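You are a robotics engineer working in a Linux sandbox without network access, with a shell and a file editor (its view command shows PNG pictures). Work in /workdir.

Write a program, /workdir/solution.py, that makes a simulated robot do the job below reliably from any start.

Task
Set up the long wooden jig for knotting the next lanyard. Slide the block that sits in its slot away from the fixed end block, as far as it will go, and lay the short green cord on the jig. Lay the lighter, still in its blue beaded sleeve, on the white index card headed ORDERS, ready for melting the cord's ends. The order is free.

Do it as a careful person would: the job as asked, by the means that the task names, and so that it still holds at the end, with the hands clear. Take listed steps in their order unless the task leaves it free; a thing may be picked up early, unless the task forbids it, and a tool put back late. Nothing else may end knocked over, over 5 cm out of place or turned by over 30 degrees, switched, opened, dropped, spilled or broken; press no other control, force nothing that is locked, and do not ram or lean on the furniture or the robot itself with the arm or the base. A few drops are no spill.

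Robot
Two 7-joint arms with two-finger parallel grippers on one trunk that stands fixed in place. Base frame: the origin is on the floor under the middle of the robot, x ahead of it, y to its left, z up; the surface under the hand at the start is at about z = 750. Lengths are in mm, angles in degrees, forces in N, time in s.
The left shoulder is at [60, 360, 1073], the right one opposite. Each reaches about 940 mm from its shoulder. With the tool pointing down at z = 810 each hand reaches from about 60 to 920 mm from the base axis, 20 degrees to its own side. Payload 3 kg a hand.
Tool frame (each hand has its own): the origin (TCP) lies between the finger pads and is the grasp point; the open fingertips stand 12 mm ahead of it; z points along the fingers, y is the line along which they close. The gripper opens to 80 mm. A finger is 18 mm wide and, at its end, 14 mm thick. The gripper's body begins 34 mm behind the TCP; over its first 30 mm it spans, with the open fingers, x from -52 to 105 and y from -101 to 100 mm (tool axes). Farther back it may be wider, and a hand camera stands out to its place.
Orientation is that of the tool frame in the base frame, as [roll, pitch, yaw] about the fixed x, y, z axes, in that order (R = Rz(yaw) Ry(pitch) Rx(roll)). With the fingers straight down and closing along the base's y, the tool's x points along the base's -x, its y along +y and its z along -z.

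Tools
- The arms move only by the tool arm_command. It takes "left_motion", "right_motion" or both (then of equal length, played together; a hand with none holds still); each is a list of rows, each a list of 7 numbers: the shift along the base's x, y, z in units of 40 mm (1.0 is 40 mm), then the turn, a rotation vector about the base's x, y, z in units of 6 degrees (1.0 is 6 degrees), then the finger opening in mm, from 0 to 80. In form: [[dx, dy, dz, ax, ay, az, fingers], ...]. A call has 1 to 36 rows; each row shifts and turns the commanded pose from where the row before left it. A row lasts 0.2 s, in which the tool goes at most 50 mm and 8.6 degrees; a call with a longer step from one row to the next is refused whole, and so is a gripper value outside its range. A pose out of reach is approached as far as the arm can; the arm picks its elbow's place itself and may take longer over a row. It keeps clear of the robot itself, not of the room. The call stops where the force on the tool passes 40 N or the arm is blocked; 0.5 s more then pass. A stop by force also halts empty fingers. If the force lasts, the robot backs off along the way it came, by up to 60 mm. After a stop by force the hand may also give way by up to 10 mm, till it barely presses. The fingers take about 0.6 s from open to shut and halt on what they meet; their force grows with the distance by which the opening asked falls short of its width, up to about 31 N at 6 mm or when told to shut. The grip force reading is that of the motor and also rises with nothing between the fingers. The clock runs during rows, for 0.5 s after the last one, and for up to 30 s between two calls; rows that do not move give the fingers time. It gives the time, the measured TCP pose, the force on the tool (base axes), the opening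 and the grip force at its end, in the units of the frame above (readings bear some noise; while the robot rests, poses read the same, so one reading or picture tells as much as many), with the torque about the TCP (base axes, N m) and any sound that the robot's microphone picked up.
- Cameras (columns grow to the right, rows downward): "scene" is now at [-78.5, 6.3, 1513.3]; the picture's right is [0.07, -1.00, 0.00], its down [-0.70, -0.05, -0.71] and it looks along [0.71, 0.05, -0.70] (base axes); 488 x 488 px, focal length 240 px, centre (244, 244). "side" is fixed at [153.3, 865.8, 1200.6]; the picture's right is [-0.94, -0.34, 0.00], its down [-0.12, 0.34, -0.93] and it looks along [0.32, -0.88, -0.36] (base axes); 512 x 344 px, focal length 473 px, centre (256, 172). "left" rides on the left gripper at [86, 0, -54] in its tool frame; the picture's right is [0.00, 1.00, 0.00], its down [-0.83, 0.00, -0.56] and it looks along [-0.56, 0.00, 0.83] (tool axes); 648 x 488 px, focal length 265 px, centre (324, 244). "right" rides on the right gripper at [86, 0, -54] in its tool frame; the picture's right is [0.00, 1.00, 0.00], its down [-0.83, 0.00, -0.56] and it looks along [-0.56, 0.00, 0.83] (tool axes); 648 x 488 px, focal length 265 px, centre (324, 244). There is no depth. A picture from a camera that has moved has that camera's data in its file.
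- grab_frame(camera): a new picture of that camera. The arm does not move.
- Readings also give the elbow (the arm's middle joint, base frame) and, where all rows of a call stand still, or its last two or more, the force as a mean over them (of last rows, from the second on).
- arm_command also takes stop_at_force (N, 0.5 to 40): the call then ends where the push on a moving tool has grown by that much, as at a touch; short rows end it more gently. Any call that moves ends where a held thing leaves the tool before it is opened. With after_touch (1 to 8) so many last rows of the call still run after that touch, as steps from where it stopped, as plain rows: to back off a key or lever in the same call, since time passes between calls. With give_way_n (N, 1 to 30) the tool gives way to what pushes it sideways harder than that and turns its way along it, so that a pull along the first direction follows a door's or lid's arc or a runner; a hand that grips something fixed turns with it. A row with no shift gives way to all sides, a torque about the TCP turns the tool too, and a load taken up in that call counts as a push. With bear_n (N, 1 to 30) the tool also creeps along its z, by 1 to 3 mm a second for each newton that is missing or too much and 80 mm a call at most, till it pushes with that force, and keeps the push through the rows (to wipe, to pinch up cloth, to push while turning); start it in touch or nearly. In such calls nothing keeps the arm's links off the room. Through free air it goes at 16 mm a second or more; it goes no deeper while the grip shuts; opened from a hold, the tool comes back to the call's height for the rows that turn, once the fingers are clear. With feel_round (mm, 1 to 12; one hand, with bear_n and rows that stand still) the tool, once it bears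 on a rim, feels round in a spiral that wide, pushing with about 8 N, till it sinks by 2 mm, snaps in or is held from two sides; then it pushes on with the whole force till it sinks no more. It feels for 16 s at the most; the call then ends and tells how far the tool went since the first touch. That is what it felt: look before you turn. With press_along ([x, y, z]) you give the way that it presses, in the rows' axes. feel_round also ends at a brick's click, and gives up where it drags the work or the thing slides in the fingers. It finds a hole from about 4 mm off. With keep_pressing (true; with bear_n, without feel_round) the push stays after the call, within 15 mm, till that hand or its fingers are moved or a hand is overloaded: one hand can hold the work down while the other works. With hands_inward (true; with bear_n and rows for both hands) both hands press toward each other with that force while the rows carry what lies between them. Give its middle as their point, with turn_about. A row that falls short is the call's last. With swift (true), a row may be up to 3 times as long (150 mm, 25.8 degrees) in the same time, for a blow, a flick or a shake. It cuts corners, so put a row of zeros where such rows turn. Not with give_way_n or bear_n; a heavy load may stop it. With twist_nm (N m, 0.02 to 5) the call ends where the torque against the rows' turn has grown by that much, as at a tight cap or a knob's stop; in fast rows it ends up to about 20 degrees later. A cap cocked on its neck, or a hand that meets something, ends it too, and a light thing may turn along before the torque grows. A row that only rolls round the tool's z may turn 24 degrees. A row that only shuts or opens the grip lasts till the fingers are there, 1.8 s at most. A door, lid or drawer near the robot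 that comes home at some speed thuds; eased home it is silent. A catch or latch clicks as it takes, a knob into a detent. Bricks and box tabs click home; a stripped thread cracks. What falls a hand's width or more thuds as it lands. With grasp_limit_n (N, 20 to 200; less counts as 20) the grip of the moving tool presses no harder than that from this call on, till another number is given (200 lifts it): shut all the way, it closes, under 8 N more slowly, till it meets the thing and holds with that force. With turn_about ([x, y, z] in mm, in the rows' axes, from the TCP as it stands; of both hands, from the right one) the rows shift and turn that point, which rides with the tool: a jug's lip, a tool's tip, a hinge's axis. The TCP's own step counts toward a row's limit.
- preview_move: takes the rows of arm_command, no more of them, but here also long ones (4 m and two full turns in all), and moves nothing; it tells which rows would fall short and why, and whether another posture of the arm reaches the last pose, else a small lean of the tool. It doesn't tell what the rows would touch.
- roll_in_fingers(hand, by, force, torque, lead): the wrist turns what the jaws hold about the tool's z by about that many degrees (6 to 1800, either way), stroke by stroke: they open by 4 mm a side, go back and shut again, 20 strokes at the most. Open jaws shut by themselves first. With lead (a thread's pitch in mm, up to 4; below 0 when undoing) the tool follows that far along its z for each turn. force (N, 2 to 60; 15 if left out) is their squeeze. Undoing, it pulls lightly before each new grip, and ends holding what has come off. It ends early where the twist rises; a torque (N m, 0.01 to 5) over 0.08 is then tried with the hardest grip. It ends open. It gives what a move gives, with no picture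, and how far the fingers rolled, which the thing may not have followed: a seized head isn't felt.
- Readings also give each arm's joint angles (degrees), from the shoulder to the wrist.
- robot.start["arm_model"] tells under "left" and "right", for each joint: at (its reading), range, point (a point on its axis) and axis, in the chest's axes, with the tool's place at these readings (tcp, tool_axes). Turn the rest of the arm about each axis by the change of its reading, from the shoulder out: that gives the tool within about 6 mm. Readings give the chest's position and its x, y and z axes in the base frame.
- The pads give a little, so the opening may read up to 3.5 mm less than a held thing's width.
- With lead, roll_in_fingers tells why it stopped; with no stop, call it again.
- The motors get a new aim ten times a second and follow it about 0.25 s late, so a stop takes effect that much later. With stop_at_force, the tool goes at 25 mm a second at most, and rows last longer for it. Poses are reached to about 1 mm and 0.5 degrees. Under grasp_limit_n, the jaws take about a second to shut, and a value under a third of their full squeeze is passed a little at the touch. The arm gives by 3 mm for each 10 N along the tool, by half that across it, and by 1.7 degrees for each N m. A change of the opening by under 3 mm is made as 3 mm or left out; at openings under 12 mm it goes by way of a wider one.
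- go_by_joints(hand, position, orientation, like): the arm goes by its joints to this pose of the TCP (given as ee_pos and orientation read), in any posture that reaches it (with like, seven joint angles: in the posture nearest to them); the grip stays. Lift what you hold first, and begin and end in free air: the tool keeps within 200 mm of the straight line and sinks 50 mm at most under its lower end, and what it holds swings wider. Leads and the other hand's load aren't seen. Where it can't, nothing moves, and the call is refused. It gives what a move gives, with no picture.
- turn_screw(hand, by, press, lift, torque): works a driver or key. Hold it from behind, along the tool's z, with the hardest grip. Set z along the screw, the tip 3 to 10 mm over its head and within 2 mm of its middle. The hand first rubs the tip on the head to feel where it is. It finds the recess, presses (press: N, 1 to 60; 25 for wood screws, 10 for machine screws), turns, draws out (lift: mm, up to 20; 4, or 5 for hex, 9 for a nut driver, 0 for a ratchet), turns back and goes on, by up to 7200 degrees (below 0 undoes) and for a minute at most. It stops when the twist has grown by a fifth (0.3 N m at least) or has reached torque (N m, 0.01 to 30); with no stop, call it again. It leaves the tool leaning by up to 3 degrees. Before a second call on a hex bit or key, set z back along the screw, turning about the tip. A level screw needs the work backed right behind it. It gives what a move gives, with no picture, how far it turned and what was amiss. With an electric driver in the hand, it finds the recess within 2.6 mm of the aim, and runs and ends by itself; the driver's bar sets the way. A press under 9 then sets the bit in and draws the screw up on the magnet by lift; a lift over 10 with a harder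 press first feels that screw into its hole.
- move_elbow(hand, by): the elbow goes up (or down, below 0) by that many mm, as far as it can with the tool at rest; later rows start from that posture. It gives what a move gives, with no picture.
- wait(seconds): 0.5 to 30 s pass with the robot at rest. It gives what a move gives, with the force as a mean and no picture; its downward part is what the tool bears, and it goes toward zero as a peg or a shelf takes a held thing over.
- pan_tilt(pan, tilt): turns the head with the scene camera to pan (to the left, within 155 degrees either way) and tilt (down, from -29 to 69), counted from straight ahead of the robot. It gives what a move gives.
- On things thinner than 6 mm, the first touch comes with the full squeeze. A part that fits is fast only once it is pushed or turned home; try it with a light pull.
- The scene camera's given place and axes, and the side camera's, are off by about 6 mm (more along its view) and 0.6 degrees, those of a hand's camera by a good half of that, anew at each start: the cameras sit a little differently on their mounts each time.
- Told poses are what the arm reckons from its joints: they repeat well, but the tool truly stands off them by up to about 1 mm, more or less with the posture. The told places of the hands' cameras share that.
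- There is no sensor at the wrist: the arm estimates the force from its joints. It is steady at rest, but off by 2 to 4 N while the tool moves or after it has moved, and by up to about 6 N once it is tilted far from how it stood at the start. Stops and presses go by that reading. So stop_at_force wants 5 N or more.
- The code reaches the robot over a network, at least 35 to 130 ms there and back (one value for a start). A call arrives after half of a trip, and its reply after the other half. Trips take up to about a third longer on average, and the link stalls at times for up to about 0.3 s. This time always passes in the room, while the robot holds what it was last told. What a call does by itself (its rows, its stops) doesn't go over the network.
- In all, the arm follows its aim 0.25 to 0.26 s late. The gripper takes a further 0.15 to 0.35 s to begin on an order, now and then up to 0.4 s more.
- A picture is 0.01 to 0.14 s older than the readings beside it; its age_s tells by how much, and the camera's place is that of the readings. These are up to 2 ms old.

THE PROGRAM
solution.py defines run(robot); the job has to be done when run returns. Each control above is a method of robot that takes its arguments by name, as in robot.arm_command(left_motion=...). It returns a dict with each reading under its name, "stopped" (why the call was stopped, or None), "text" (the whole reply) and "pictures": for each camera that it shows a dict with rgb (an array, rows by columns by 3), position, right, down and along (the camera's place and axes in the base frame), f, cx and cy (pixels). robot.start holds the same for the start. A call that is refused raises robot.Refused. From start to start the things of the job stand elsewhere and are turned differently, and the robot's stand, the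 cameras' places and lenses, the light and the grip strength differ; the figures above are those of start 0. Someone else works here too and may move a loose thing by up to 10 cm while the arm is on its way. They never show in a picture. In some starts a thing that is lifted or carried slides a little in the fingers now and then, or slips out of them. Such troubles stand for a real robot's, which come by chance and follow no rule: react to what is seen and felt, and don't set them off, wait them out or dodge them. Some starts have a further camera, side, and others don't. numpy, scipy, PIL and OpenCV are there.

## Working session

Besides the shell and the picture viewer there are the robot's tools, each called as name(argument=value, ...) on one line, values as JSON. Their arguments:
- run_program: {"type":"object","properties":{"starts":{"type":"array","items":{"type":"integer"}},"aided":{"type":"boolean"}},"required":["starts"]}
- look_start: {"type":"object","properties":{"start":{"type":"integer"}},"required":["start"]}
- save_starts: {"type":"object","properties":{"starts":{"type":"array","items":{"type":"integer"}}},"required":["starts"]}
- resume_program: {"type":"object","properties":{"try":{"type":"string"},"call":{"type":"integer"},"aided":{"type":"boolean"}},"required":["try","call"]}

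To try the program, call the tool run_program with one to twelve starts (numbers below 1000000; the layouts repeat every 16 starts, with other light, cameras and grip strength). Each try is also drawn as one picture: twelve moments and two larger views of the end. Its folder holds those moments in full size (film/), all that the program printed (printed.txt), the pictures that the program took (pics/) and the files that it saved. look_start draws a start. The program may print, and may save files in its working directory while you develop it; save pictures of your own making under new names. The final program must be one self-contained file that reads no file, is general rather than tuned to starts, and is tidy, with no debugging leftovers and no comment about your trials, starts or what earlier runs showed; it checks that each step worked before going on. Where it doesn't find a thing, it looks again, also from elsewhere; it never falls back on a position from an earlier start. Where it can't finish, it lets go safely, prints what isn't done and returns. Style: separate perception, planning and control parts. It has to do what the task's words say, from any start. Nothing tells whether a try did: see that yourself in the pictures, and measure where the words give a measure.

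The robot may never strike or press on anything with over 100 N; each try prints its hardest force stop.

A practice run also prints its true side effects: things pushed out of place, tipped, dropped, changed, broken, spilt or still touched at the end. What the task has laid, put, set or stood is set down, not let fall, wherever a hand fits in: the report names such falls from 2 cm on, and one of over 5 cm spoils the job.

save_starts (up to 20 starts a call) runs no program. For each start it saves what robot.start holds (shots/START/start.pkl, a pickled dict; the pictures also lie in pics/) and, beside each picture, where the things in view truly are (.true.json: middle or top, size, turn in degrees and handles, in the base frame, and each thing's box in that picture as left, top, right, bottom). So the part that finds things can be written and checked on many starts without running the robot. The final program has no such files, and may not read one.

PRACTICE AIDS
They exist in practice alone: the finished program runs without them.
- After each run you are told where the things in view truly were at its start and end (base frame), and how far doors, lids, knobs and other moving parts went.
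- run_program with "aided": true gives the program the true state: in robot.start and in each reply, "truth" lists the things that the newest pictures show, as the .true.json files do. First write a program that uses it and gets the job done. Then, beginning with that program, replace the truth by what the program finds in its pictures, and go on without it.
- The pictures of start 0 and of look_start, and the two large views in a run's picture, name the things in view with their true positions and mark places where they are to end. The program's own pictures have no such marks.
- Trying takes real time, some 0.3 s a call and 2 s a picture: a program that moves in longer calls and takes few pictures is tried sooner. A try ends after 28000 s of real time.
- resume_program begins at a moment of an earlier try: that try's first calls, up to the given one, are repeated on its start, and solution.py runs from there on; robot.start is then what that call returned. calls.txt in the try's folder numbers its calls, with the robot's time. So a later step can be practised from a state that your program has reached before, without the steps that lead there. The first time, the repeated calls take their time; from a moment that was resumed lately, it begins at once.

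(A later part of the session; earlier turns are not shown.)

```bash
cd /workdir && cat src/p3_control.py
```

```text
# ======================================================================================
# Control
# ======================================================================================

TOUCH_FORCE = 6.0
ATTEMPTS = 8
EASY_POSTURE = [-9.0, -26.0, 0.0, 158.0, 0.0, 50.0, -9.0]


class Setback(Exception):
    """A step did not go as planned; the hands withdraw and it is begun anew."""


class Arms:
    """Moves both hands and takes their cameras' pictures."""

    def __init__(self, robot):
        self.robot = robot
        self.state = robot.start
        self.opening = {hand: OPEN for hand in HANDS}
        self.shots = {hand: [] for hand in HANDS}
        self.mount = {hand: np.zeros(6) for hand in HANDS}
        for hand in HANDS:
            self._calibrate(hand, robot.start["pictures"][hand])

    def _frame(self, hand):
        axes = Rotation.from_euler("xyz", self.state[f"{hand}_orientation"], degrees=True).as_matrix()
        return np.array(self.state[f"{hand}_ee_pos"], float), axes

    def pose(self, hand):
        position, axes = self._frame(hand)
        yaw = bearing(axes[:, 1]) - 90
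        return wound(hand, Pose(position, yaw, np.degrees(np.arctan2(-axes[:, 2] @ heading(yaw), -axes[2, 2]))))

    def poses(self):
        return {hand: self.pose(hand) for hand in HANDS}

    def width(self, hand):
        return self.state[f"{hand}_grip_width"]

    # ---- Pictures

    def _calibrate(self, hand, picture):
        if len(self.shots[hand]) < 3 and self.width(hand) > OPEN - 2:
            self.shots[hand].append((picture, self.width(hand)))
            self.mount[hand] = calibrate_mount(self.shots[hand])

    def look(self, hand, load=None):
        """A new view from a hand's camera. load: points of a held thing that block its sight."""
        picture = self.robot.grab_frame(camera=hand)["pictures"][hand]
        self._calibrate(hand, picture)
        hidden = [hull for each in HANDS for hull in hand_hulls(*self._frame(each), self.width(each), each == hand)]
        if DEBUG_LOG is not None: DEBUG_LOG.append(dict(hand=hand, pic=picture, mount=self.mount[hand], hidden=hidden + ([] if load is None else [load]), t=self.state["time_s"]))
        return View(picture, self.mount[hand], hidden if load is None else [*hidden, load])

    # ---- Rows

    def _rows(self, hand, poses):
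        position, axes = self._frame(hand)
        rows = []
        for pose in poses:
            turn = Rotation.from_matrix(pose.axes @ axes.T).as_rotvec(degrees=True)
            rows.append([*((pose.position - position) / 40).tolist(), *(turn / 6).tolist(), self.opening[hand]])
            position, axes = pose.position, pose.axes
        return rows

    def _steps(self, paths, pace, ease):
        """Each hand's path from where it is, cut into steps that the hands make together."""
        paths = {hand: [self.pose(hand), *(wound(hand, pose) for pose in path)] for hand, path in paths.items()}
        steps = {hand: [] for hand in paths}
        for legs in zip(*(zip(path, path[1:]) for path in paths.values())):
            parts = np.linspace(0, 1, int(max(a.way_to(b) for a, b in legs) / pace) + 2)[1:]
            for hand, (a, b) in zip(paths, legs):
                steps[hand] += [a.towards(b, ease(part)) for part in parts]
        return steps

    def _play(self, rows, **options):
        """Run each hand's rows; gives the reason why they were stopped, if they were."""
        count = len(next(iter(rows.values())))
        for first in range(0, count, 36):
            motions = {f"{hand}_motion": part[first:first + 36] for hand, part in rows.items()}
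            self.state = self.robot.arm_command(**motions, **options)
            if DEBUG_LOG is not None: trace(self.state, rows, options)
            if self.state["stopped"]:
                break
        return self.state["stopped"]

    def reaches(self, paths):
        """Whether the robot's own preview has the hands follow these poses (as many for each)."""
        steps = self._steps(paths, 330.0, lambda part: part)
        reply = self.robot.preview_move(**{f"{hand}_motion": self._rows(hand, poses) for hand, poses in steps.items()})
        if DEBUG_LOG is not None and "fall short" in reply["text"]: print("PREVIEW", len(list(steps.values())[0]), reply["text"][:400])
        return "fall short" not in reply["text"]

    # ---- Moves

    def move(self, paths, pace=30.0, settle=1, **options):
        """Glide through each hand's poses (as many for each) at about pace mm a row, and check the arrival."""
        for _ in range(4):
            steps = self._steps(paths, pace, lambda part: part * part * (3 - 2 * part))
            stopped = self._play({hand: self._rows(hand, poses + poses[-1:] * settle) for hand, poses in steps.items()},
                                 **options)
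            if stopped:
                raise Setback(f"a move was stopped: {stopped}")
            paths = {hand: path[-1:] for hand, path in paths.items()}
            miss = max(self.pose(hand).way_to(wound(hand, path[-1])) for hand, path in paths.items())
            if miss < 5:
                return
            if miss > 40:
                break
            settle += 2
        raise Setback("a hand fell short of its aim")

    def is_twisted(self, hand):
        """Whether the elbow has swung so far aside that the arm would work itself against its joints' ends."""
        _, pitch, twist, *_ = self.state[f"{hand}_joint angles"]
        return abs(twist) > (35 if pitch < 0 else 70)

    def park(self, *hands):
        away = [hand for hand in hands if self.pose(hand).way_to(PARKED[hand]) > 30]
        if away:
            self.move({hand: [aloft(self.pose(hand)), PARKED[hand]] for hand in away})
        for hand in filter(self.is_twisted, hands):
            with suppress(self.robot.Refused):
                self.state = self.robot.go_by_joints(hand=hand, position=PARKED[hand].position.tolist(),
                                                     orientation=[180.0, 0.0, 180.0], like=EASY_POSTURE)
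                if DEBUG_LOG is not None: trace(self.state, {hand: []}, "BY JOINTS")

    def make_ready(self, *hands):
        """Get any other hand out of the way of these, and their own arms out of a twisted posture."""
        self.park(*[hand for hand in HANDS if hand not in hands or self.is_twisted(hand)])

    def travel(self, hand, pose):
        """Bring an empty hand over the top of everything to a pose."""
        self.make_ready(hand)
        self.move({hand: [*way_aloft(hand, self.pose(hand), pose), pose]})

    def creep(self, shifts, step, force):
        """Shift hands slowly till the push on one has grown by force. Tells whether it did."""
        count = int(max(np.linalg.norm(shift) for shift in shifts.values()) / step) + 1
        rows = {hand: [[*(shift / count / 40).tolist(), 0.0, 0.0, 0.0, self.opening[hand]]] * count
                for hand, shift in shifts.items()}
        return bool(self._play(rows, stop_at_force=force))

    def lower(self, heights, step=5.0, ground=-np.inf):
        """Lower hands to these heights. Tells whether they were borne up: below ground, or twice at one level."""
        borne_at = np.inf
        for _ in range(5):
            if not self.creep({hand: up(h - self.pose(hand).h) for hand, h in heights.items()}, step, TOUCH_FORCE):
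                return False
            level = np.mean([self.pose(hand).h for hand in heights])
            if level < ground or borne_at - level < 1.5:
                break
            borne_at = level
        return True

    def touch_down(self, hand, h, lift):
        """Lower a hand till it is borne, which should be at the height h, and lift it a little.

        Gives how much higher it was borne.
        """
        if not self.lower({hand: h + 10}):
            self.lower({hand: h - 7}, step=2.0, ground=h + 3.5)
        borne_at = self.pose(hand).h
        self.nudge(hand, up(lift))
        return borne_at - h

    def nudge(self, hand, shift):
        self._play({hand: [[*(shift / 40).tolist(), 0.0, 0.0, 0.0, self.opening[hand]]]})

    def grip(self, opening, *hands):
        self.opening.update({hand: opening for hand in hands})
        self._play({hand: [[0.0] * 6 + [opening]] * 3 for hand in hands})

    def withdraw(self):
        """Let go, rise straight up and open wide."""
        for hand in HANDS:
            if self.opening[hand] == 0:
                self.grip(min(self.width(hand) + 20, OPEN), hand)
        for hand in HANDS:
            rise = CRUISE_H - self.pose(hand).h
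            if rise > 5:
                count = int(rise / 25) + 1
                self._play({hand: [[0.0, 0.0, rise / count / 40, 0.0, 0.0, 0.0, self.opening[hand]]] * count})
        narrow = [hand for hand in HANDS if self.opening[hand] < OPEN]
        if narrow:
            self.grip(OPEN, *narrow)


class Job:
    """The three steps, each begun from a fresh look and judged by another."""

    def __init__(self, robot):
        self.arms = Arms(robot)
        self.jig = self.cord = self.card = self.lighter = None
        self.overviews, self.views, self.tried = [], [], []

    # ---- Finding things

    def survey(self):
        """A first look at the whole table with both hands."""
        self.arms.move({hand: [aloft(self.arms.pose(hand)), look_pose((520, y), 0, 12)]
                        for hand, y in (("left", 260), ("right", -130))})
        views = [self.arms.look(hand) for hand in HANDS]
        self.overviews = views
        self.jig = find_jig(views)
        self.card = find_card(views[0]) or find_card(views[1])
        self.lighter = find_lighter(views[1]) or find_lighter(views[0])
        cords = [find_cord(view, self.jig) for view in views]
        self.cord = max(filter(None, cords), key=lambda cord: cord.length, default=None)

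    def look_at(self, target, yaws):
        for hand, pose in plan_looks(target, yaws, self.arms.poses())[:3]:
            try:
                self.arms.travel(hand, pose)
            except Setback:
                continue
            view = self.arms.look(hand)
            self.views = [*self.views[-4:], view]
            return view
        return None

    def locate(self, name, last, find, aim, is_good=lambda view, thing: True):
        """Look where a thing was last seen, then from all round, till a good view of it is had.

        aim gives the place to look at for a thing and the hand's yaws that suit it.
        """
        vantages = [(target, [yaw]) for target, yaw in VANTAGES]
        queue = self.looks_round(*aim(last)) + vantages if last else vantages
        followed = 0
        while queue:
            view = self.look_at(*queue.pop(0))
            thing = view and find(view)
            if thing and (is_good(view, thing) or followed == 4):
                return thing
            if thing:
                queue.insert(0, self.looks_round(*aim(thing))[followed % 3])
                followed += 1
        raise Setback(f"the {name} was not found")

    @staticmethod
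    def looks_round(target, yaws):
        return [(target, [yaw + turn for yaw in yaws]) for turn in (0, 35, -35)]

    def locate_jig(self):
        self.jig = self.locate("jig", self.jig, lambda view: find_jig([view], self.jig),
                               lambda jig: (jig.origin, [jig.yaw + 90, jig.yaw - 90]),
                               lambda view, jig: shows_well(view, jig.footprint(BOARD) + up(BOARD[2])))

    def locate_cord(self):
        self.cord = self.locate("green cord", self.cord, lambda view: find_cord(view, self.jig),
                                lambda cord: (cord.at(0), [cord.yaw_at(0) + 90, cord.yaw_at(0) - 90]),
                                lambda view, cord: cord.length > 0.9 * CORD_LENGTH and shows_well(view, cord.points))

    def locate_card(self):
        self.card = self.locate("card", self.card, lambda view: find_card(view, self.card),
                                lambda card: (card.origin, [0]),
                                lambda view, card: shows_well(view, card.footprint(CARD)))

    def locate_lighter(self):
        self.lighter = self.locate("lighter", self.lighter, find_lighter, lambda lighter: (lighter.origin, [0, 15]),
                                   lambda view, lighter: shows_well(view, lighter.footprint(SLEEVE)))

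    def clutter(self, *known):
        on_jig = [(self.jig.footprint(BOARD), 28)] if self.jig else []
        return Clutter(self.overviews + self.views, [*on_jig, *known])

    def is_new(self, grasps):
        """Whether the hands have not yet tried these grasps."""
        return not any(all(hand in old and wound(hand, old[hand]).way_to(wound(hand, grasp)) < 20
                           for hand, grasp in grasps.items()) for old in self.tried)

    def choose(self, name, place, plan):
        """The first of plan's carries that the arm can follow; while there is none, more is seen of the place.

        A grasp that has been tried in vain is taken again only where there is no other.
        """
        for yaw, suits in ((None, self.is_new), (50, self.is_new), (-50, self.is_new), (None, bool)):
            if yaw is not None:
                self.look_at(place, [yaw])
            for carry in islice((carry for carry in plan() if suits({carry.hand: carry.grasp})), 12):
                self.arms.make_ready(carry.hand)
                if self.arms.reaches({carry.hand: carry.path(self.arms.pose(carry.hand))}):
                    self.tried.append({carry.hand: carry.grasp})
                    return carry
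        raise Setback(f"no way was found to carry the {name}")

    def confirm_jig(self, *hands):
        """The jig's exact place, from hands that are just above it."""
        jig = refit_jig([self.arms.look(hand) for hand in hands], self.jig)
        if jig is None or jig.shift_to(self.jig, BOARD[0] / 2) > 12:
            raise Setback("the jig is no longer where it was seen")
        return jig

    # ---- Checks

    def slider_done(self):
        self.locate_jig()
        return slider_is_out(self.jig)

    def cord_done(self):
        """Judged in the view of the jig that the slider's check has just taken, or else in one of the cord."""
        cord = find_cord(self.views[-1], self.jig)
        self.cord = cord or self.cord
        if cord_is_on_jig(cord, self.jig):
            return True
        self.locate_cord()
        jig = refit_jig(self.views[-1:], self.jig) or self.jig
        return cord_is_on_jig(find_cord(self.views[-1], jig), jig)

    def lighter_done(self):
        self.locate_card()
        self.lighter = find_lighter(self.views[-1]) or self.lighter
        if not (self.lighter and lighter_is_on_card(find_lighter(self.views[-1]), self.card)):
            self.locate_lighter()
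        return lighter_is_on_card(self.lighter, self.card)

    # ---- The slider

    def slide(self):
        arms, jig = self.arms, self.jig
        arms.make_ready(*HANDS)
        for plan in sorted(plan_slide(jig), key=lambda plan: not self.is_new(plan.grips(jig))):
            paths = plan.paths(jig)
            if arms.reaches(paths):
                break
        else:
            raise Setback("the jig's blocks are out of reach")
        self.tried.append(plan.grips(jig))
        arms.move({hand: [aloft(arms.pose(hand)), *path[:2]] for hand, path in paths.items()})
        jig = self.jig = self.confirm_jig(*HANDS)
        grips = plan.grips(jig)
        arms.move({hand: [grip.at_height(PIN_TOP + 20)] for hand, grip in grips.items()})
        if arms.lower({hand: grip.h for hand, grip in grips.items()}):
            raise Setback("the fingers came down on something")
        arms.grip(0.0, *HANDS)
        if any(abs(arms.width(hand) - BLOCK[1] + 1) > 5 for hand in HANDS):
            raise Setback("the fingers missed a block")
        start = arms.pose(plan.puller).position
        for force in (15, 25, 35):
            left = SLIDER_STOP_U - jig.slider_u - (arms.pose(plan.puller).position - start) @ heading(jig.yaw)
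            if force == 15 or left > 3:
                arms.creep({plan.puller: (left + 12) * heading(jig.yaw)}, 4.0, force)
        arms.grip(OPEN, *HANDS)
        arms.move({hand: [arms.pose(hand).at_height(HOVER_H), aloft(arms.pose(hand))] for hand in HANDS})

    # ---- Picking up and putting down

    def pick(self, hand, grasp, opening, lift, widths):
        """Close on a thing from just above it, with the fingertips lift above what bears it."""
        self.arms.opening[hand] = opening
        self.arms.move({hand: [grasp.at_height(PIN_TOP + 20)]})
        if self.arms.touch_down(hand, grasp.h - lift, lift) > 5:
            raise Setback("the fingers came down on something")
        self.arms.grip(0.0, hand)
        self.check_hold(hand, widths)

    def check_hold(self, hand, widths):
        if not widths[0] < self.arms.width(hand) < widths[1]:
            raise Setback(f"the {hand} hand does not hold what it should")

    def put_down(self, hand, pose, opening):
        self.arms.touch_down(hand, pose.h - 1, 0.5)
        self.arms.grip(opening, hand)

    def carry_back(self, carry, widths, opening):
        """After a setback, return what is still in the hand to where it was taken from."""
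        arms, hand = self.arms, carry.hand
        if arms.opening[hand] == 0 and arms.width(hand) > widths[0]:
            h = max(arms.pose(hand).h, carry.route[0].h)
            with suppress(Setback):
                arms.move({hand: [arms.pose(hand).at_height(h), carry.grasp.at_height(h)]}, pace=12)
            self.put_down(hand, carry.grasp, opening)

    # ---- The cord

    def lay_cord(self):
        arms, widths = self.arms, (1.0, 9.0)
        if not slider_is_out(self.jig):
            raise Setback("the block is still in the cord's way")
        carry = self.choose("cord", self.cord.at(0),
                            lambda: plan_cord(self.cord, self.jig, self.clutter((self.cord.points, 16))))
        if DEBUG_LOG is not None: print("CORD PLAN", carry.hand, carry.grasp, carry.offset, carry.final, carry.release)
        hand = carry.hand
        arms.travel(hand, carry.grasp.at_height(CORD_CARRY_H))
        seen = find_cord(arms.look(hand), self.jig)
        if seen is None or np.median(seen.gaps_to(self.cord)) > 6:
            self.cord = seen or self.cord
            raise Setback("the cord has been moved")
        across = heading(carry.grasp.yaw + 90)
        nearest = seen.nearest(carry.grasp.position)
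        grasp = carry.grasp.shifted(np.clip((nearest - carry.grasp.position) @ across, -6, 6) * across)
        self.pick(hand, grasp, CORD_OPENING, 0.8, widths)
        try:
            arms.move({hand: carry.route[:2]}, pace=10, settle=4)
            self.check_hold(hand, widths)
            if carry.final:
                planned, self.jig = self.jig, self.confirm_jig(hand)
                lay = [pose.carried(planned, self.jig) for pose in (*carry.route[1:], carry.release)]
                arms.move({hand: lay}, pace=5, stop_at_force=12)
                arms.grip(20.0, hand)
                self.cord = Cord(self.jig.to_world([[-CORD_LENGTH / 2, 0, 0], [CORD_LENGTH / 2, 0, 0]]))
            else:
                self.put_down(hand, carry.release, CORD_OPENING)
                self.cord = Cord(self.cord.points + carry.release.position - carry.grasp.position)
        except Setback:
            self.carry_back(carry, widths, CORD_OPENING)
            raise

    # ---- The lighter

    def lay_lighter(self):
        if not self.move_lighter():
            self.arms.withdraw()
            self.locate_card()
            self.locate_lighter()
            self.move_lighter()

    def move_lighter(self):
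        """Carry the lighter one stage; tells whether that ended on the card."""
        arms, widths, lighter = self.arms, (SLEEVE[2] - 4, SLEEVE[1] + 4), self.lighter
        known = (lighter.footprint(LIGHTER), 12), (self.card.footprint(CARD), 10)
        carry = self.choose("lighter", lighter.origin,
                            lambda: plan_lighter(lighter, self.card, self.jig, self.clutter(*known)))
        if DEBUG_LOG is not None: print("LIGHTER PLAN", carry)
        hand = carry.hand
        arms.travel(hand, carry.grasp.at_height(HOVER_H + 15))
        seen = find_lighter(arms.look(hand))
        self.lighter = seen or lighter
        if seen is None or lighter.shift_to(seen, SLEEVE[0] / 2) > 16:
            raise Setback("the lighter has been moved")
        self.pick(hand, carry.grasp.carried(lighter, seen), SLEEVE_OPENING, 2.0, widths)
        try:
            arms.move({hand: carry.route}, pace=14)
            self.check_hold(hand, widths)
            release = self.aim_at_card(carry) if carry.final else carry.release
            self.put_down(hand, release, SLEEVE_RELEASE)
        except Setback:
            self.carry_back(carry, widths, SLEEVE_RELEASE)
            raise
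        finally:
            self.lighter = arms.pose(hand).spot
        return carry.final

    def aim_at_card(self, carry):
        """With the lighter held over the card, follow the card if it is seen to lie a little off."""
        arms, hand = self.arms, carry.hand
        here = arms.pose(hand)
        load = here.spot.footprint(LIGHTER) + up(here.h - carry.release.h)
        card = find_card(arms.look(hand, np.r_[load, load + up(SLEEVE[2])]), self.card)
        if DEBUG_LOG is not None: print("CARD FROM ABOVE", card, self.card)
        if card is None or card.shift_to(self.card, CARD[0] / 2) > 25:
            return carry.release
        release = carry.release.carried(self.card, card)
        arms.move({hand: [release.at_height(here.h)]}, pace=14)
        return release

    # ---- The whole job

    def work(self):
        """Check the steps in turn and do the first that is not done, till all are. Gives what is left undone."""
        steps = {"the block is not slid to the end of its slot": (self.slider_done, self.slide),
                 "the green cord is not laid on the jig": (self.cord_done, self.lay_cord),
                 "the lighter is not laid on the card": (self.lighter_done, self.lay_lighter)}
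        tries = dict.fromkeys(steps, 0)
        with suppress(Setback):
            self.survey()
        while True:
            for lack, (is_done, act) in steps.items():
                if tries[lack] > ATTEMPTS:
                    continue
                try:
                    if is_done():
                        continue
                    if tries[lack] < ATTEMPTS:
                        act()
                except (Setback, self.arms.robot.Refused) as setback:
                    print(f"Setback: {setback}")
                tries[lack] += 1
                self.arms.withdraw()
                break
            else:
                return [lack for lack in steps if tries[lack] > ATTEMPTS]


def run(robot):
    job = Job(robot)
    undone = job.work()
    with suppress(Setback):
        job.arms.park(*HANDS)
    print("Not done: " + "; ".join(undone) if undone else "Done.")
```

```bash
cd /workdir && cat src/p2_planning.py
```

```text
# ======================================================================================
# Planning
# ======================================================================================

CRUISE_H = 235.0
HOVER_H = 95.0
CORD_CARRY_H = 130.0
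CORD_OPENING = 30.0
SLEEVE_OPENING = 52.0
SLEEVE_RELEASE = 41.0
BLOCK_GRIP_H = 36.0
SLIDE_LEANS = (-12, -20, -4, 10)
PARKED = {hand: Pose(np.array([420.0, 420.0 * SIDE[hand], TABLE_Z + CRUISE_H]), 0.0) for hand in HANDS}
VANTAGES = [((x, y), yaw) for yaw in (0, 50, -50) for x in (480, 760) for y in (-130, 260)] + [
    ((420, -420), 0), ((420, 520), 0), ((760, -420), 0), ((760, 520), 0)]


# ---- Reach and clearance -------------------------------------------------------------

def shoulder(hand):
    return np.array([60.0, 360.0 * SIDE[hand], 1073.0])


def wrist_from_shoulder(hand, pose):
    return pose.position - 207 * pose.axes[:, 2] - shoulder(hand)


def wrist_span(hand, pose):
    """The distance that the upper arm and the forearm have to bridge."""
    x, y, z = wrist_from_shoulder(hand, pose)
    return np.hypot(np.hypot(x, y) - 88, z)


def wrist_turn(hand, pose):
    """The last joint's angle from the middle of its range."""
    return wrap(pose.yaw - bearing(wrist_from_shoulder(hand, pose)) + 45 * SIDE[hand])


def wound(hand, pose):
    """The same pose with its yaw counted the way the wrist has to wind to get there."""
    return replace(pose, yaw=bearing(wrist_from_shoulder(hand, pose)) - 45 * SIDE[hand] + wrist_turn(hand, pose))


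def strain(hand, *poses):
    """0 where all the poses are in easy reach, rising near its limits, infinite beyond them."""
    spans = [wrist_span(hand, pose) for pose in poses]
    turn = max(abs(wrist_turn(hand, pose)) for pose in poses)
    slack = np.array([714 - max(spans), (min(spans) - 168) / 2, 2 * (161 - turn)])
    return np.inf if slack.min() < 0 else float((np.maximum(50 - slack, 0) ** 2).sum() / 35)


def aloft(pose):
    return pose.at_height(max(pose.h, CRUISE_H))


def drawn_in(hand, pose):
    """An upright pose near this one, at which the wrist can turn freely."""
    out = (pose.position - shoulder(hand)) * [1, 1, 0]
    return Pose(pose.position - out * max(1 - 720 / np.linalg.norm(out), 0), pose.yaw)


def way_aloft(hand, start, end):
    """Poses that lead over the top of everything, from above start to above end."""
    first, last = (wound(hand, aloft(pose)) for pose in (start, end))
    spans = [wrist_span(hand, first.towards(last, part)) for part in np.linspace(0, 1, 9)]
    if max(spans) > max(spans[0], spans[-1], 680):
        return [first, drawn_in(hand, first), drawn_in(hand, last), last]
    return [first, last]


def cheapest(options):
    """The options, which each begin with their cost, that are possible at all, cheapest first."""
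    return sorted((option for option in options if np.isfinite(option[0])), key=lambda option: option[0])


def by_cost(options):
    """The plans of (cost, plan) pairs, cheapest first."""
    return [plan for _, plan in cheapest(options)]


def touch_height(lean):
    """How high the TCP stands over a surface that the fingertips touch."""
    return FINGERTIP * np.cos(np.radians(lean)) + 0.8 * FINGER_HALF_WIDTH * abs(np.sin(np.radians(lean)))


def gap_to_jig(pose, opening, jig):
    if jig is None:
        return np.inf
    local = (jig.tops - pose.position) @ pose.axes
    local = local[np.linalg.norm(local, axis=1) < 170]
    return min(np.linalg.norm(local - np.clip(local, *part), axis=1).min(initial=np.inf)
               for part in finger_boxes(opening) + body_boxes())


@lru_cache(maxsize=None)
def hand_points(opening):
    fingers = np.concatenate([box_points(part, 7.0) for part in finger_boxes(opening)])
    return fingers, np.concatenate([box_points(part, 14.0) for part in body_boxes()])


def is_clear(pose, opening, jig, clutter, margin):
    """Whether the body keeps margin from everything; the fingers keep half of it."""
    fingers, body = (pose.position + points @ pose.axes.T for points in hand_points(opening))
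    return (body[:, 2].min() > TABLE_Z + 8 and clutter.clears(fingers, margin / 2)
            and clutter.clears(body - up(margin / 3), margin) and gap_to_jig(pose, opening, jig) > margin / 2)


# ---- Looking -------------------------------------------------------------------------

def look_pose(target, yaw, lean):
    """The pose at cruising height from which a place on the table shows a little above the picture's middle."""
    pose = Pose(np.array([target[0], target[1], TABLE_Z + CRUISE_H]), yaw, lean)
    camera = pose.axes @ CAMERA_AT
    ahead = (CRUISE_H + camera[2]) * np.tan(np.radians(26 - lean))
    return pose.shifted(-camera * [1, 1, 0] - ahead * heading(yaw))


def plan_looks(target, yaws, now):
    """(hand, pose) pairs for looking at a place, steep and handy ones first. now: the hands' poses."""
    options = []
    for hand, yaw, lean in product(HANDS, yaws, (22, 10, 0)):
        pose = wound(hand, look_pose(target, yaw, lean))
        way = np.linalg.norm(pose.position - now[hand].position) / 20 + abs(pose.yaw - now[hand].yaw) / 10
        options.append((strain(hand, pose) + 2 * (22 - lean) + way, (hand, pose)))
    return by_cost(options)


# ---- The slider ----------------------------------------------------------------------

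@dataclass(frozen=True)
class SlidePlan:
    """One hand holds the fixed block while the other pulls the slider; their wrists lean apart."""
    puller: str
    holder_lean: float
    puller_lean: float

    def grips(self, jig):
        fixed, slider = (jig.to_world([u, BLOCK_V, BLOCK_GRIP_H]) for u in (FIXED_U, jig.slider_u))
        return {other_hand(self.puller): Pose(fixed, jig.yaw, self.holder_lean),
                self.puller: Pose(slider, jig.yaw + 180, self.puller_lean)}

    def paths(self, jig):
        """For each hand: where it waits aloft, where it hovers, where it grips and where it ends."""
        ends = self.grips(replace(jig, slider_u=SLIDER_STOP_U + 5))
        return {hand: [grip.shifted(-70 * heading(grip.yaw)).at_height(CRUISE_H), grip.at_height(HOVER_H), grip, ends[hand]]
                for hand, grip in self.grips(jig).items()}


def plan_slide(jig):
    options = []
    for puller, *leans in product(HANDS, SLIDE_LEANS, SLIDE_LEANS):
        if sum(leans) <= -10:
            plan = SlidePlan(puller, *leans)
            crossed = max(-SIDE[puller] * heading(jig.yaw)[1], 0)
            cost = sum(strain(hand, *path) for hand, path in plan.paths(jig).items())
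            options.append((cost + 2 * sum(abs(lean - SLIDE_LEANS[0]) for lean in leans) + 400 * crossed, plan))
    return by_cost(options)


# ---- Carrying ------------------------------------------------------------------------

@dataclass(frozen=True)
class Carry:
    """A hand takes a thing at grasp, carries it through the poses of route and lets go at release."""
    hand: str
    grasp: Pose
    route: tuple
    release: Pose
    offset: float = 0.0  # where the thing is held, from its middle along the hand's yaw
    final: bool = True  # whether the thing is then where the task wants it

    def path(self, start):
        return [*way_aloft(self.hand, start, self.grasp), self.grasp, *self.route, self.release]


# ---- The cord ------------------------------------------------------------------------

def cord_lay(jig, flipped, offset, lean):
    """The poses that stand the hanging cord's ends beside the blocks and tip its arch onto the board."""
    u = 8.0 + (-offset if flipped else offset)
    yaw = jig.yaw - 2.4 + (180 if flipped else 0)
    last = BOARD[2] + touch_height(lean) + 3
    return [Pose(jig.to_world([u, v, h]), yaw, lean)
            for v, h in ((-25, CORD_CARRY_H), (-25, 66), (-21, 51), (-14, 39), (-6, last))]


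def plan_lay(hand, grasp, offset, jig):
    """Ways to lay a cord that is held like this, as (cost, carry) pairs."""
    for flipped in (False, True):
        *route, release = cord_lay(jig, flipped, offset, grasp.lean)
        turn = abs(wound(hand, release).yaw - wound(hand, grasp).yaw)
        cost = strain(hand, grasp, route[0], release) + turn / 10 + 15 * flipped
        if np.isfinite(cost) and gap_to_jig(release, CORD_OPENING, jig) > 2.5:
            yield cost, Carry(hand, grasp, (grasp.at_height(CORD_CARRY_H), *route), release, offset)


def cord_grasps(cord, offsets):
    """(cost, grasp, offset along the hand's yaw) for pinching the cord at these places."""
    for offset, flipped, lean, skew in product(offsets, (False, True), (0, 10, -8), (0, 12, -12, 24, -24)):
        position = cord.at(offset) + up(touch_height(lean) + 1 - CORD_RADIUS)
        grasp = Pose(position, cord.yaw_at(offset) + 180 * flipped + skew, lean)
        yield 2 * abs(offset) + 3 * abs(lean) + 2 * abs(skew), grasp, -offset if flipped else offset


def plan_cord(cord, jig, clutter):
    """Ways to lay the cord on the jig, best first; after them, ways to move it into the open."""
    for margin in (14, 6):
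        grasps = [option for option in cord_grasps(cord, (0, 10, -10, 20, -20))
                  if is_clear(option[1], CORD_OPENING, jig, clutter, margin)]
        best = cheapest(grasps)[:24]
        yield from by_cost((cost + more, carry) for cost, grasp, offset in best for hand in HANDS
                           for more, carry in plan_lay(hand, grasp, offset, jig))[:3]
    yield from plan_cord_shift(cord, jig, clutter)


def plan_cord_shift(cord, jig, clutter):
    """Ways to lift the cord wherever the fingers fit and to put it down on open table."""
    grasps = cheapest(cord_grasps(cord, range(-100, 101, 20)))
    grasps = (option for option in grasps if is_clear(option[1], CORD_OPENING, jig, clutter, 6))
    shifts = [r * heading(a) for r in range(40, 201, 40) for a in range(0, 360, 30)]
    for _, grasp, offset in islice(grasps, 12):
        for shift, hand in product(shifts, HANDS):
            release = grasp.shifted(shift).at_height(touch_height(grasp.lean) + 1)
            middle = Spot(*(release.position - offset * heading(release.yaw))[:2], release.yaw)
            bed = middle.footprint((CORD_LENGTH, 40))
            if (np.isfinite(strain(hand, grasp, release)) and middle.x > jig.x and clutter.clears(bed, 4)
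                    and jig.overhang(BOARD, bed).min() > 25 and is_clear(release, CORD_OPENING, jig, clutter, 14)):
                route = (grasp.at_height(CORD_CARRY_H), release.at_height(CORD_CARRY_H))
                yield Carry(hand, grasp, route, release, offset, final=False)
                break


# ---- The lighter ---------------------------------------------------------------------

def sleeve_pose(spot, flipped, lean):
    return Pose(spot.origin + up(touch_height(lean) + 2), spot.yaw + 180 * flipped, lean)


def sleeve_grasps(lighter):
    """(cost, hand, grasp) for every grasp across the sleeve that is in reach."""
    for hand, flipped, lean, skew in product(HANDS, (False, True), (0, -10, 10, 18, 25, 32, 40), (0, 8, -8)):
        grasp = sleeve_pose(replace(lighter, yaw=lighter.yaw + skew), flipped, lean)
        cost = strain(hand, grasp, aloft(grasp)) + max(lean ** 2 / 15, -3 * lean) + 3 * abs(skew)
        if np.isfinite(cost):
            yield cost, hand, grasp


def card_releases(hand, grasp, card):
    """(cost, release) for the ways in which the lighter lies wholly on the card."""
    for flipped, skew in product((False, True), (0, 15, -15, 28, -28)):
        release = sleeve_pose(replace(card, yaw=card.yaw + skew), flipped, grasp.lean)
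        turn = abs(wound(hand, release).yaw - wound(hand, grasp).yaw)
        yield strain(hand, release) + 2 * abs(skew) + turn / 10, release


def low_route(hand, grasp, release, lift, jig, clutter, margin):
    """A way from grasp to release, lift above them, that keeps the hand and the lighter off everything."""
    first, last = (wound(hand, pose).shifted(up(lift)) for pose in (grasp, release))
    for detour in ((), (first.shifted(-120 * heading(bearing(first.position))),)):
        route = (first, *detour, last)
        poses = [a.towards(b, part) for a, b in zip(route, route[1:]) for part in np.linspace(0, 1, 16)]
        loads = (pose.spot.footprint(LIGHTER) + up(lift - 4) for pose in poses)
        if (all(clutter.clears(load, margin / 3) for load in loads) and np.isfinite(strain(hand, *poses))
                and all(is_clear(pose, SLEEVE[1], jig, clutter, margin) for pose in poses)):
            return route
    return None


def relay_spots(lighter, card, jig, clutter):
    """Bare places among the lighter, the card and the jig; such places are surely on the table."""
    corners = [lighter.footprint(SLEEVE), card.footprint(CARD)] + ([jig.origin[None]] if jig else [])
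    region = Delaunay(np.concatenate(corners)[:, :2])
    for x, y in product(np.arange(300, 900, 20.0), np.arange(-400, 500, 20.0)):
        bed = Spot(x, y, 0.0).footprint((100, 100))
        if (region.find_simplex([x, y]) >= 0 and clutter.clears(bed, 0) and card.overhang(CARD, bed).min() > 0
                and (jig is None or jig.overhang(BOARD, bed).min() > 0)):
            yield Spot(x, y, 0.0)


def relay_releases(hand, grasp, spots, card):
    """(cost, release) for leaving the lighter where the other hand takes it up with ease."""
    other = other_hand(hand)
    for spot, turn in product(spots, (0, 45, -45, 90, -90)):
        release = sleeve_pose(replace(spot, yaw=grasp.yaw + turn), False, grasp.lean)
        onward = min(strain(other, sleeve_pose(replace(spot, yaw=release.yaw), flipped, 0)) for flipped in (False, True))
        way = np.linalg.norm(spot.origin - grasp.position) + 0.5 * np.linalg.norm(spot.origin - card.origin)
        yield strain(hand, release) + 2 * onward + abs(turn) / 3 + way / 20, release


def lighter_ways(lighter, card, spots, fits):
    """(hand, grasp, release, whether on the card), best first. fits: whether the hand has room in a pose."""
    def fits_both_hands(release):
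        return fits(release) and all(fits(replace(release, yaw=release.yaw + turn, lean=0)) for turn in (0, 180))

    grasps = (option for option in cheapest(sleeve_grasps(lighter)) if fits(option[2]))
    options = []
    for cost, hand, grasp in islice(grasps, 8):
        for final, releases, has_room in ((True, card_releases(hand, grasp, card), fits),
                                          (False, relay_releases(hand, grasp, spots, card), fits_both_hands)):
            roomy = (option for option in cheapest(releases) if has_room(option[1]))
            options += [(cost + more + (0 if final else 30), (hand, grasp, release, final))
                        for more, release in islice(roomy, 3)]
    return by_cost(options)


def plan_lighter(lighter, card, jig, clutter):
    """Ways to carry the lighter, low and roomy ones first: onto the card, or else within the other hand's reach."""
    spots = list(relay_spots(lighter, card, jig, clutter))
    for margin, lifts in ((20, (32, 44)), (12, (32, 44, 70)), (6, (44, 70, 120, 210))):
        fits = partial(is_clear, opening=SLEEVE_OPENING, jig=jig, clutter=clutter, margin=margin)
        for lift, (hand, grasp, release, final) in product(lifts, lighter_ways(lighter, card, spots, fits)):
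            route = low_route(hand, grasp, release, lift, jig, clutter, margin)
            if route:
                yield Carry(hand, grasp, route, release, final=final)


# ---- What counts as done -------------------------------------------------------------

def slider_is_out(jig):
    return jig.slider_u > SLIDER_STOP_U - 4.5


def cord_is_on_jig(cord, jig):
    if cord is None or cord.length < 0.85 * CORD_LENGTH:
        return False
    return bool(jig.overhang(BOARD, cord.points).max() < 1)


def lighter_is_on_card(lighter, card):
    return lighter is not None and bool(card.overhang(CARD, lighter.footprint(SLEEVE)).max() < 1)
```

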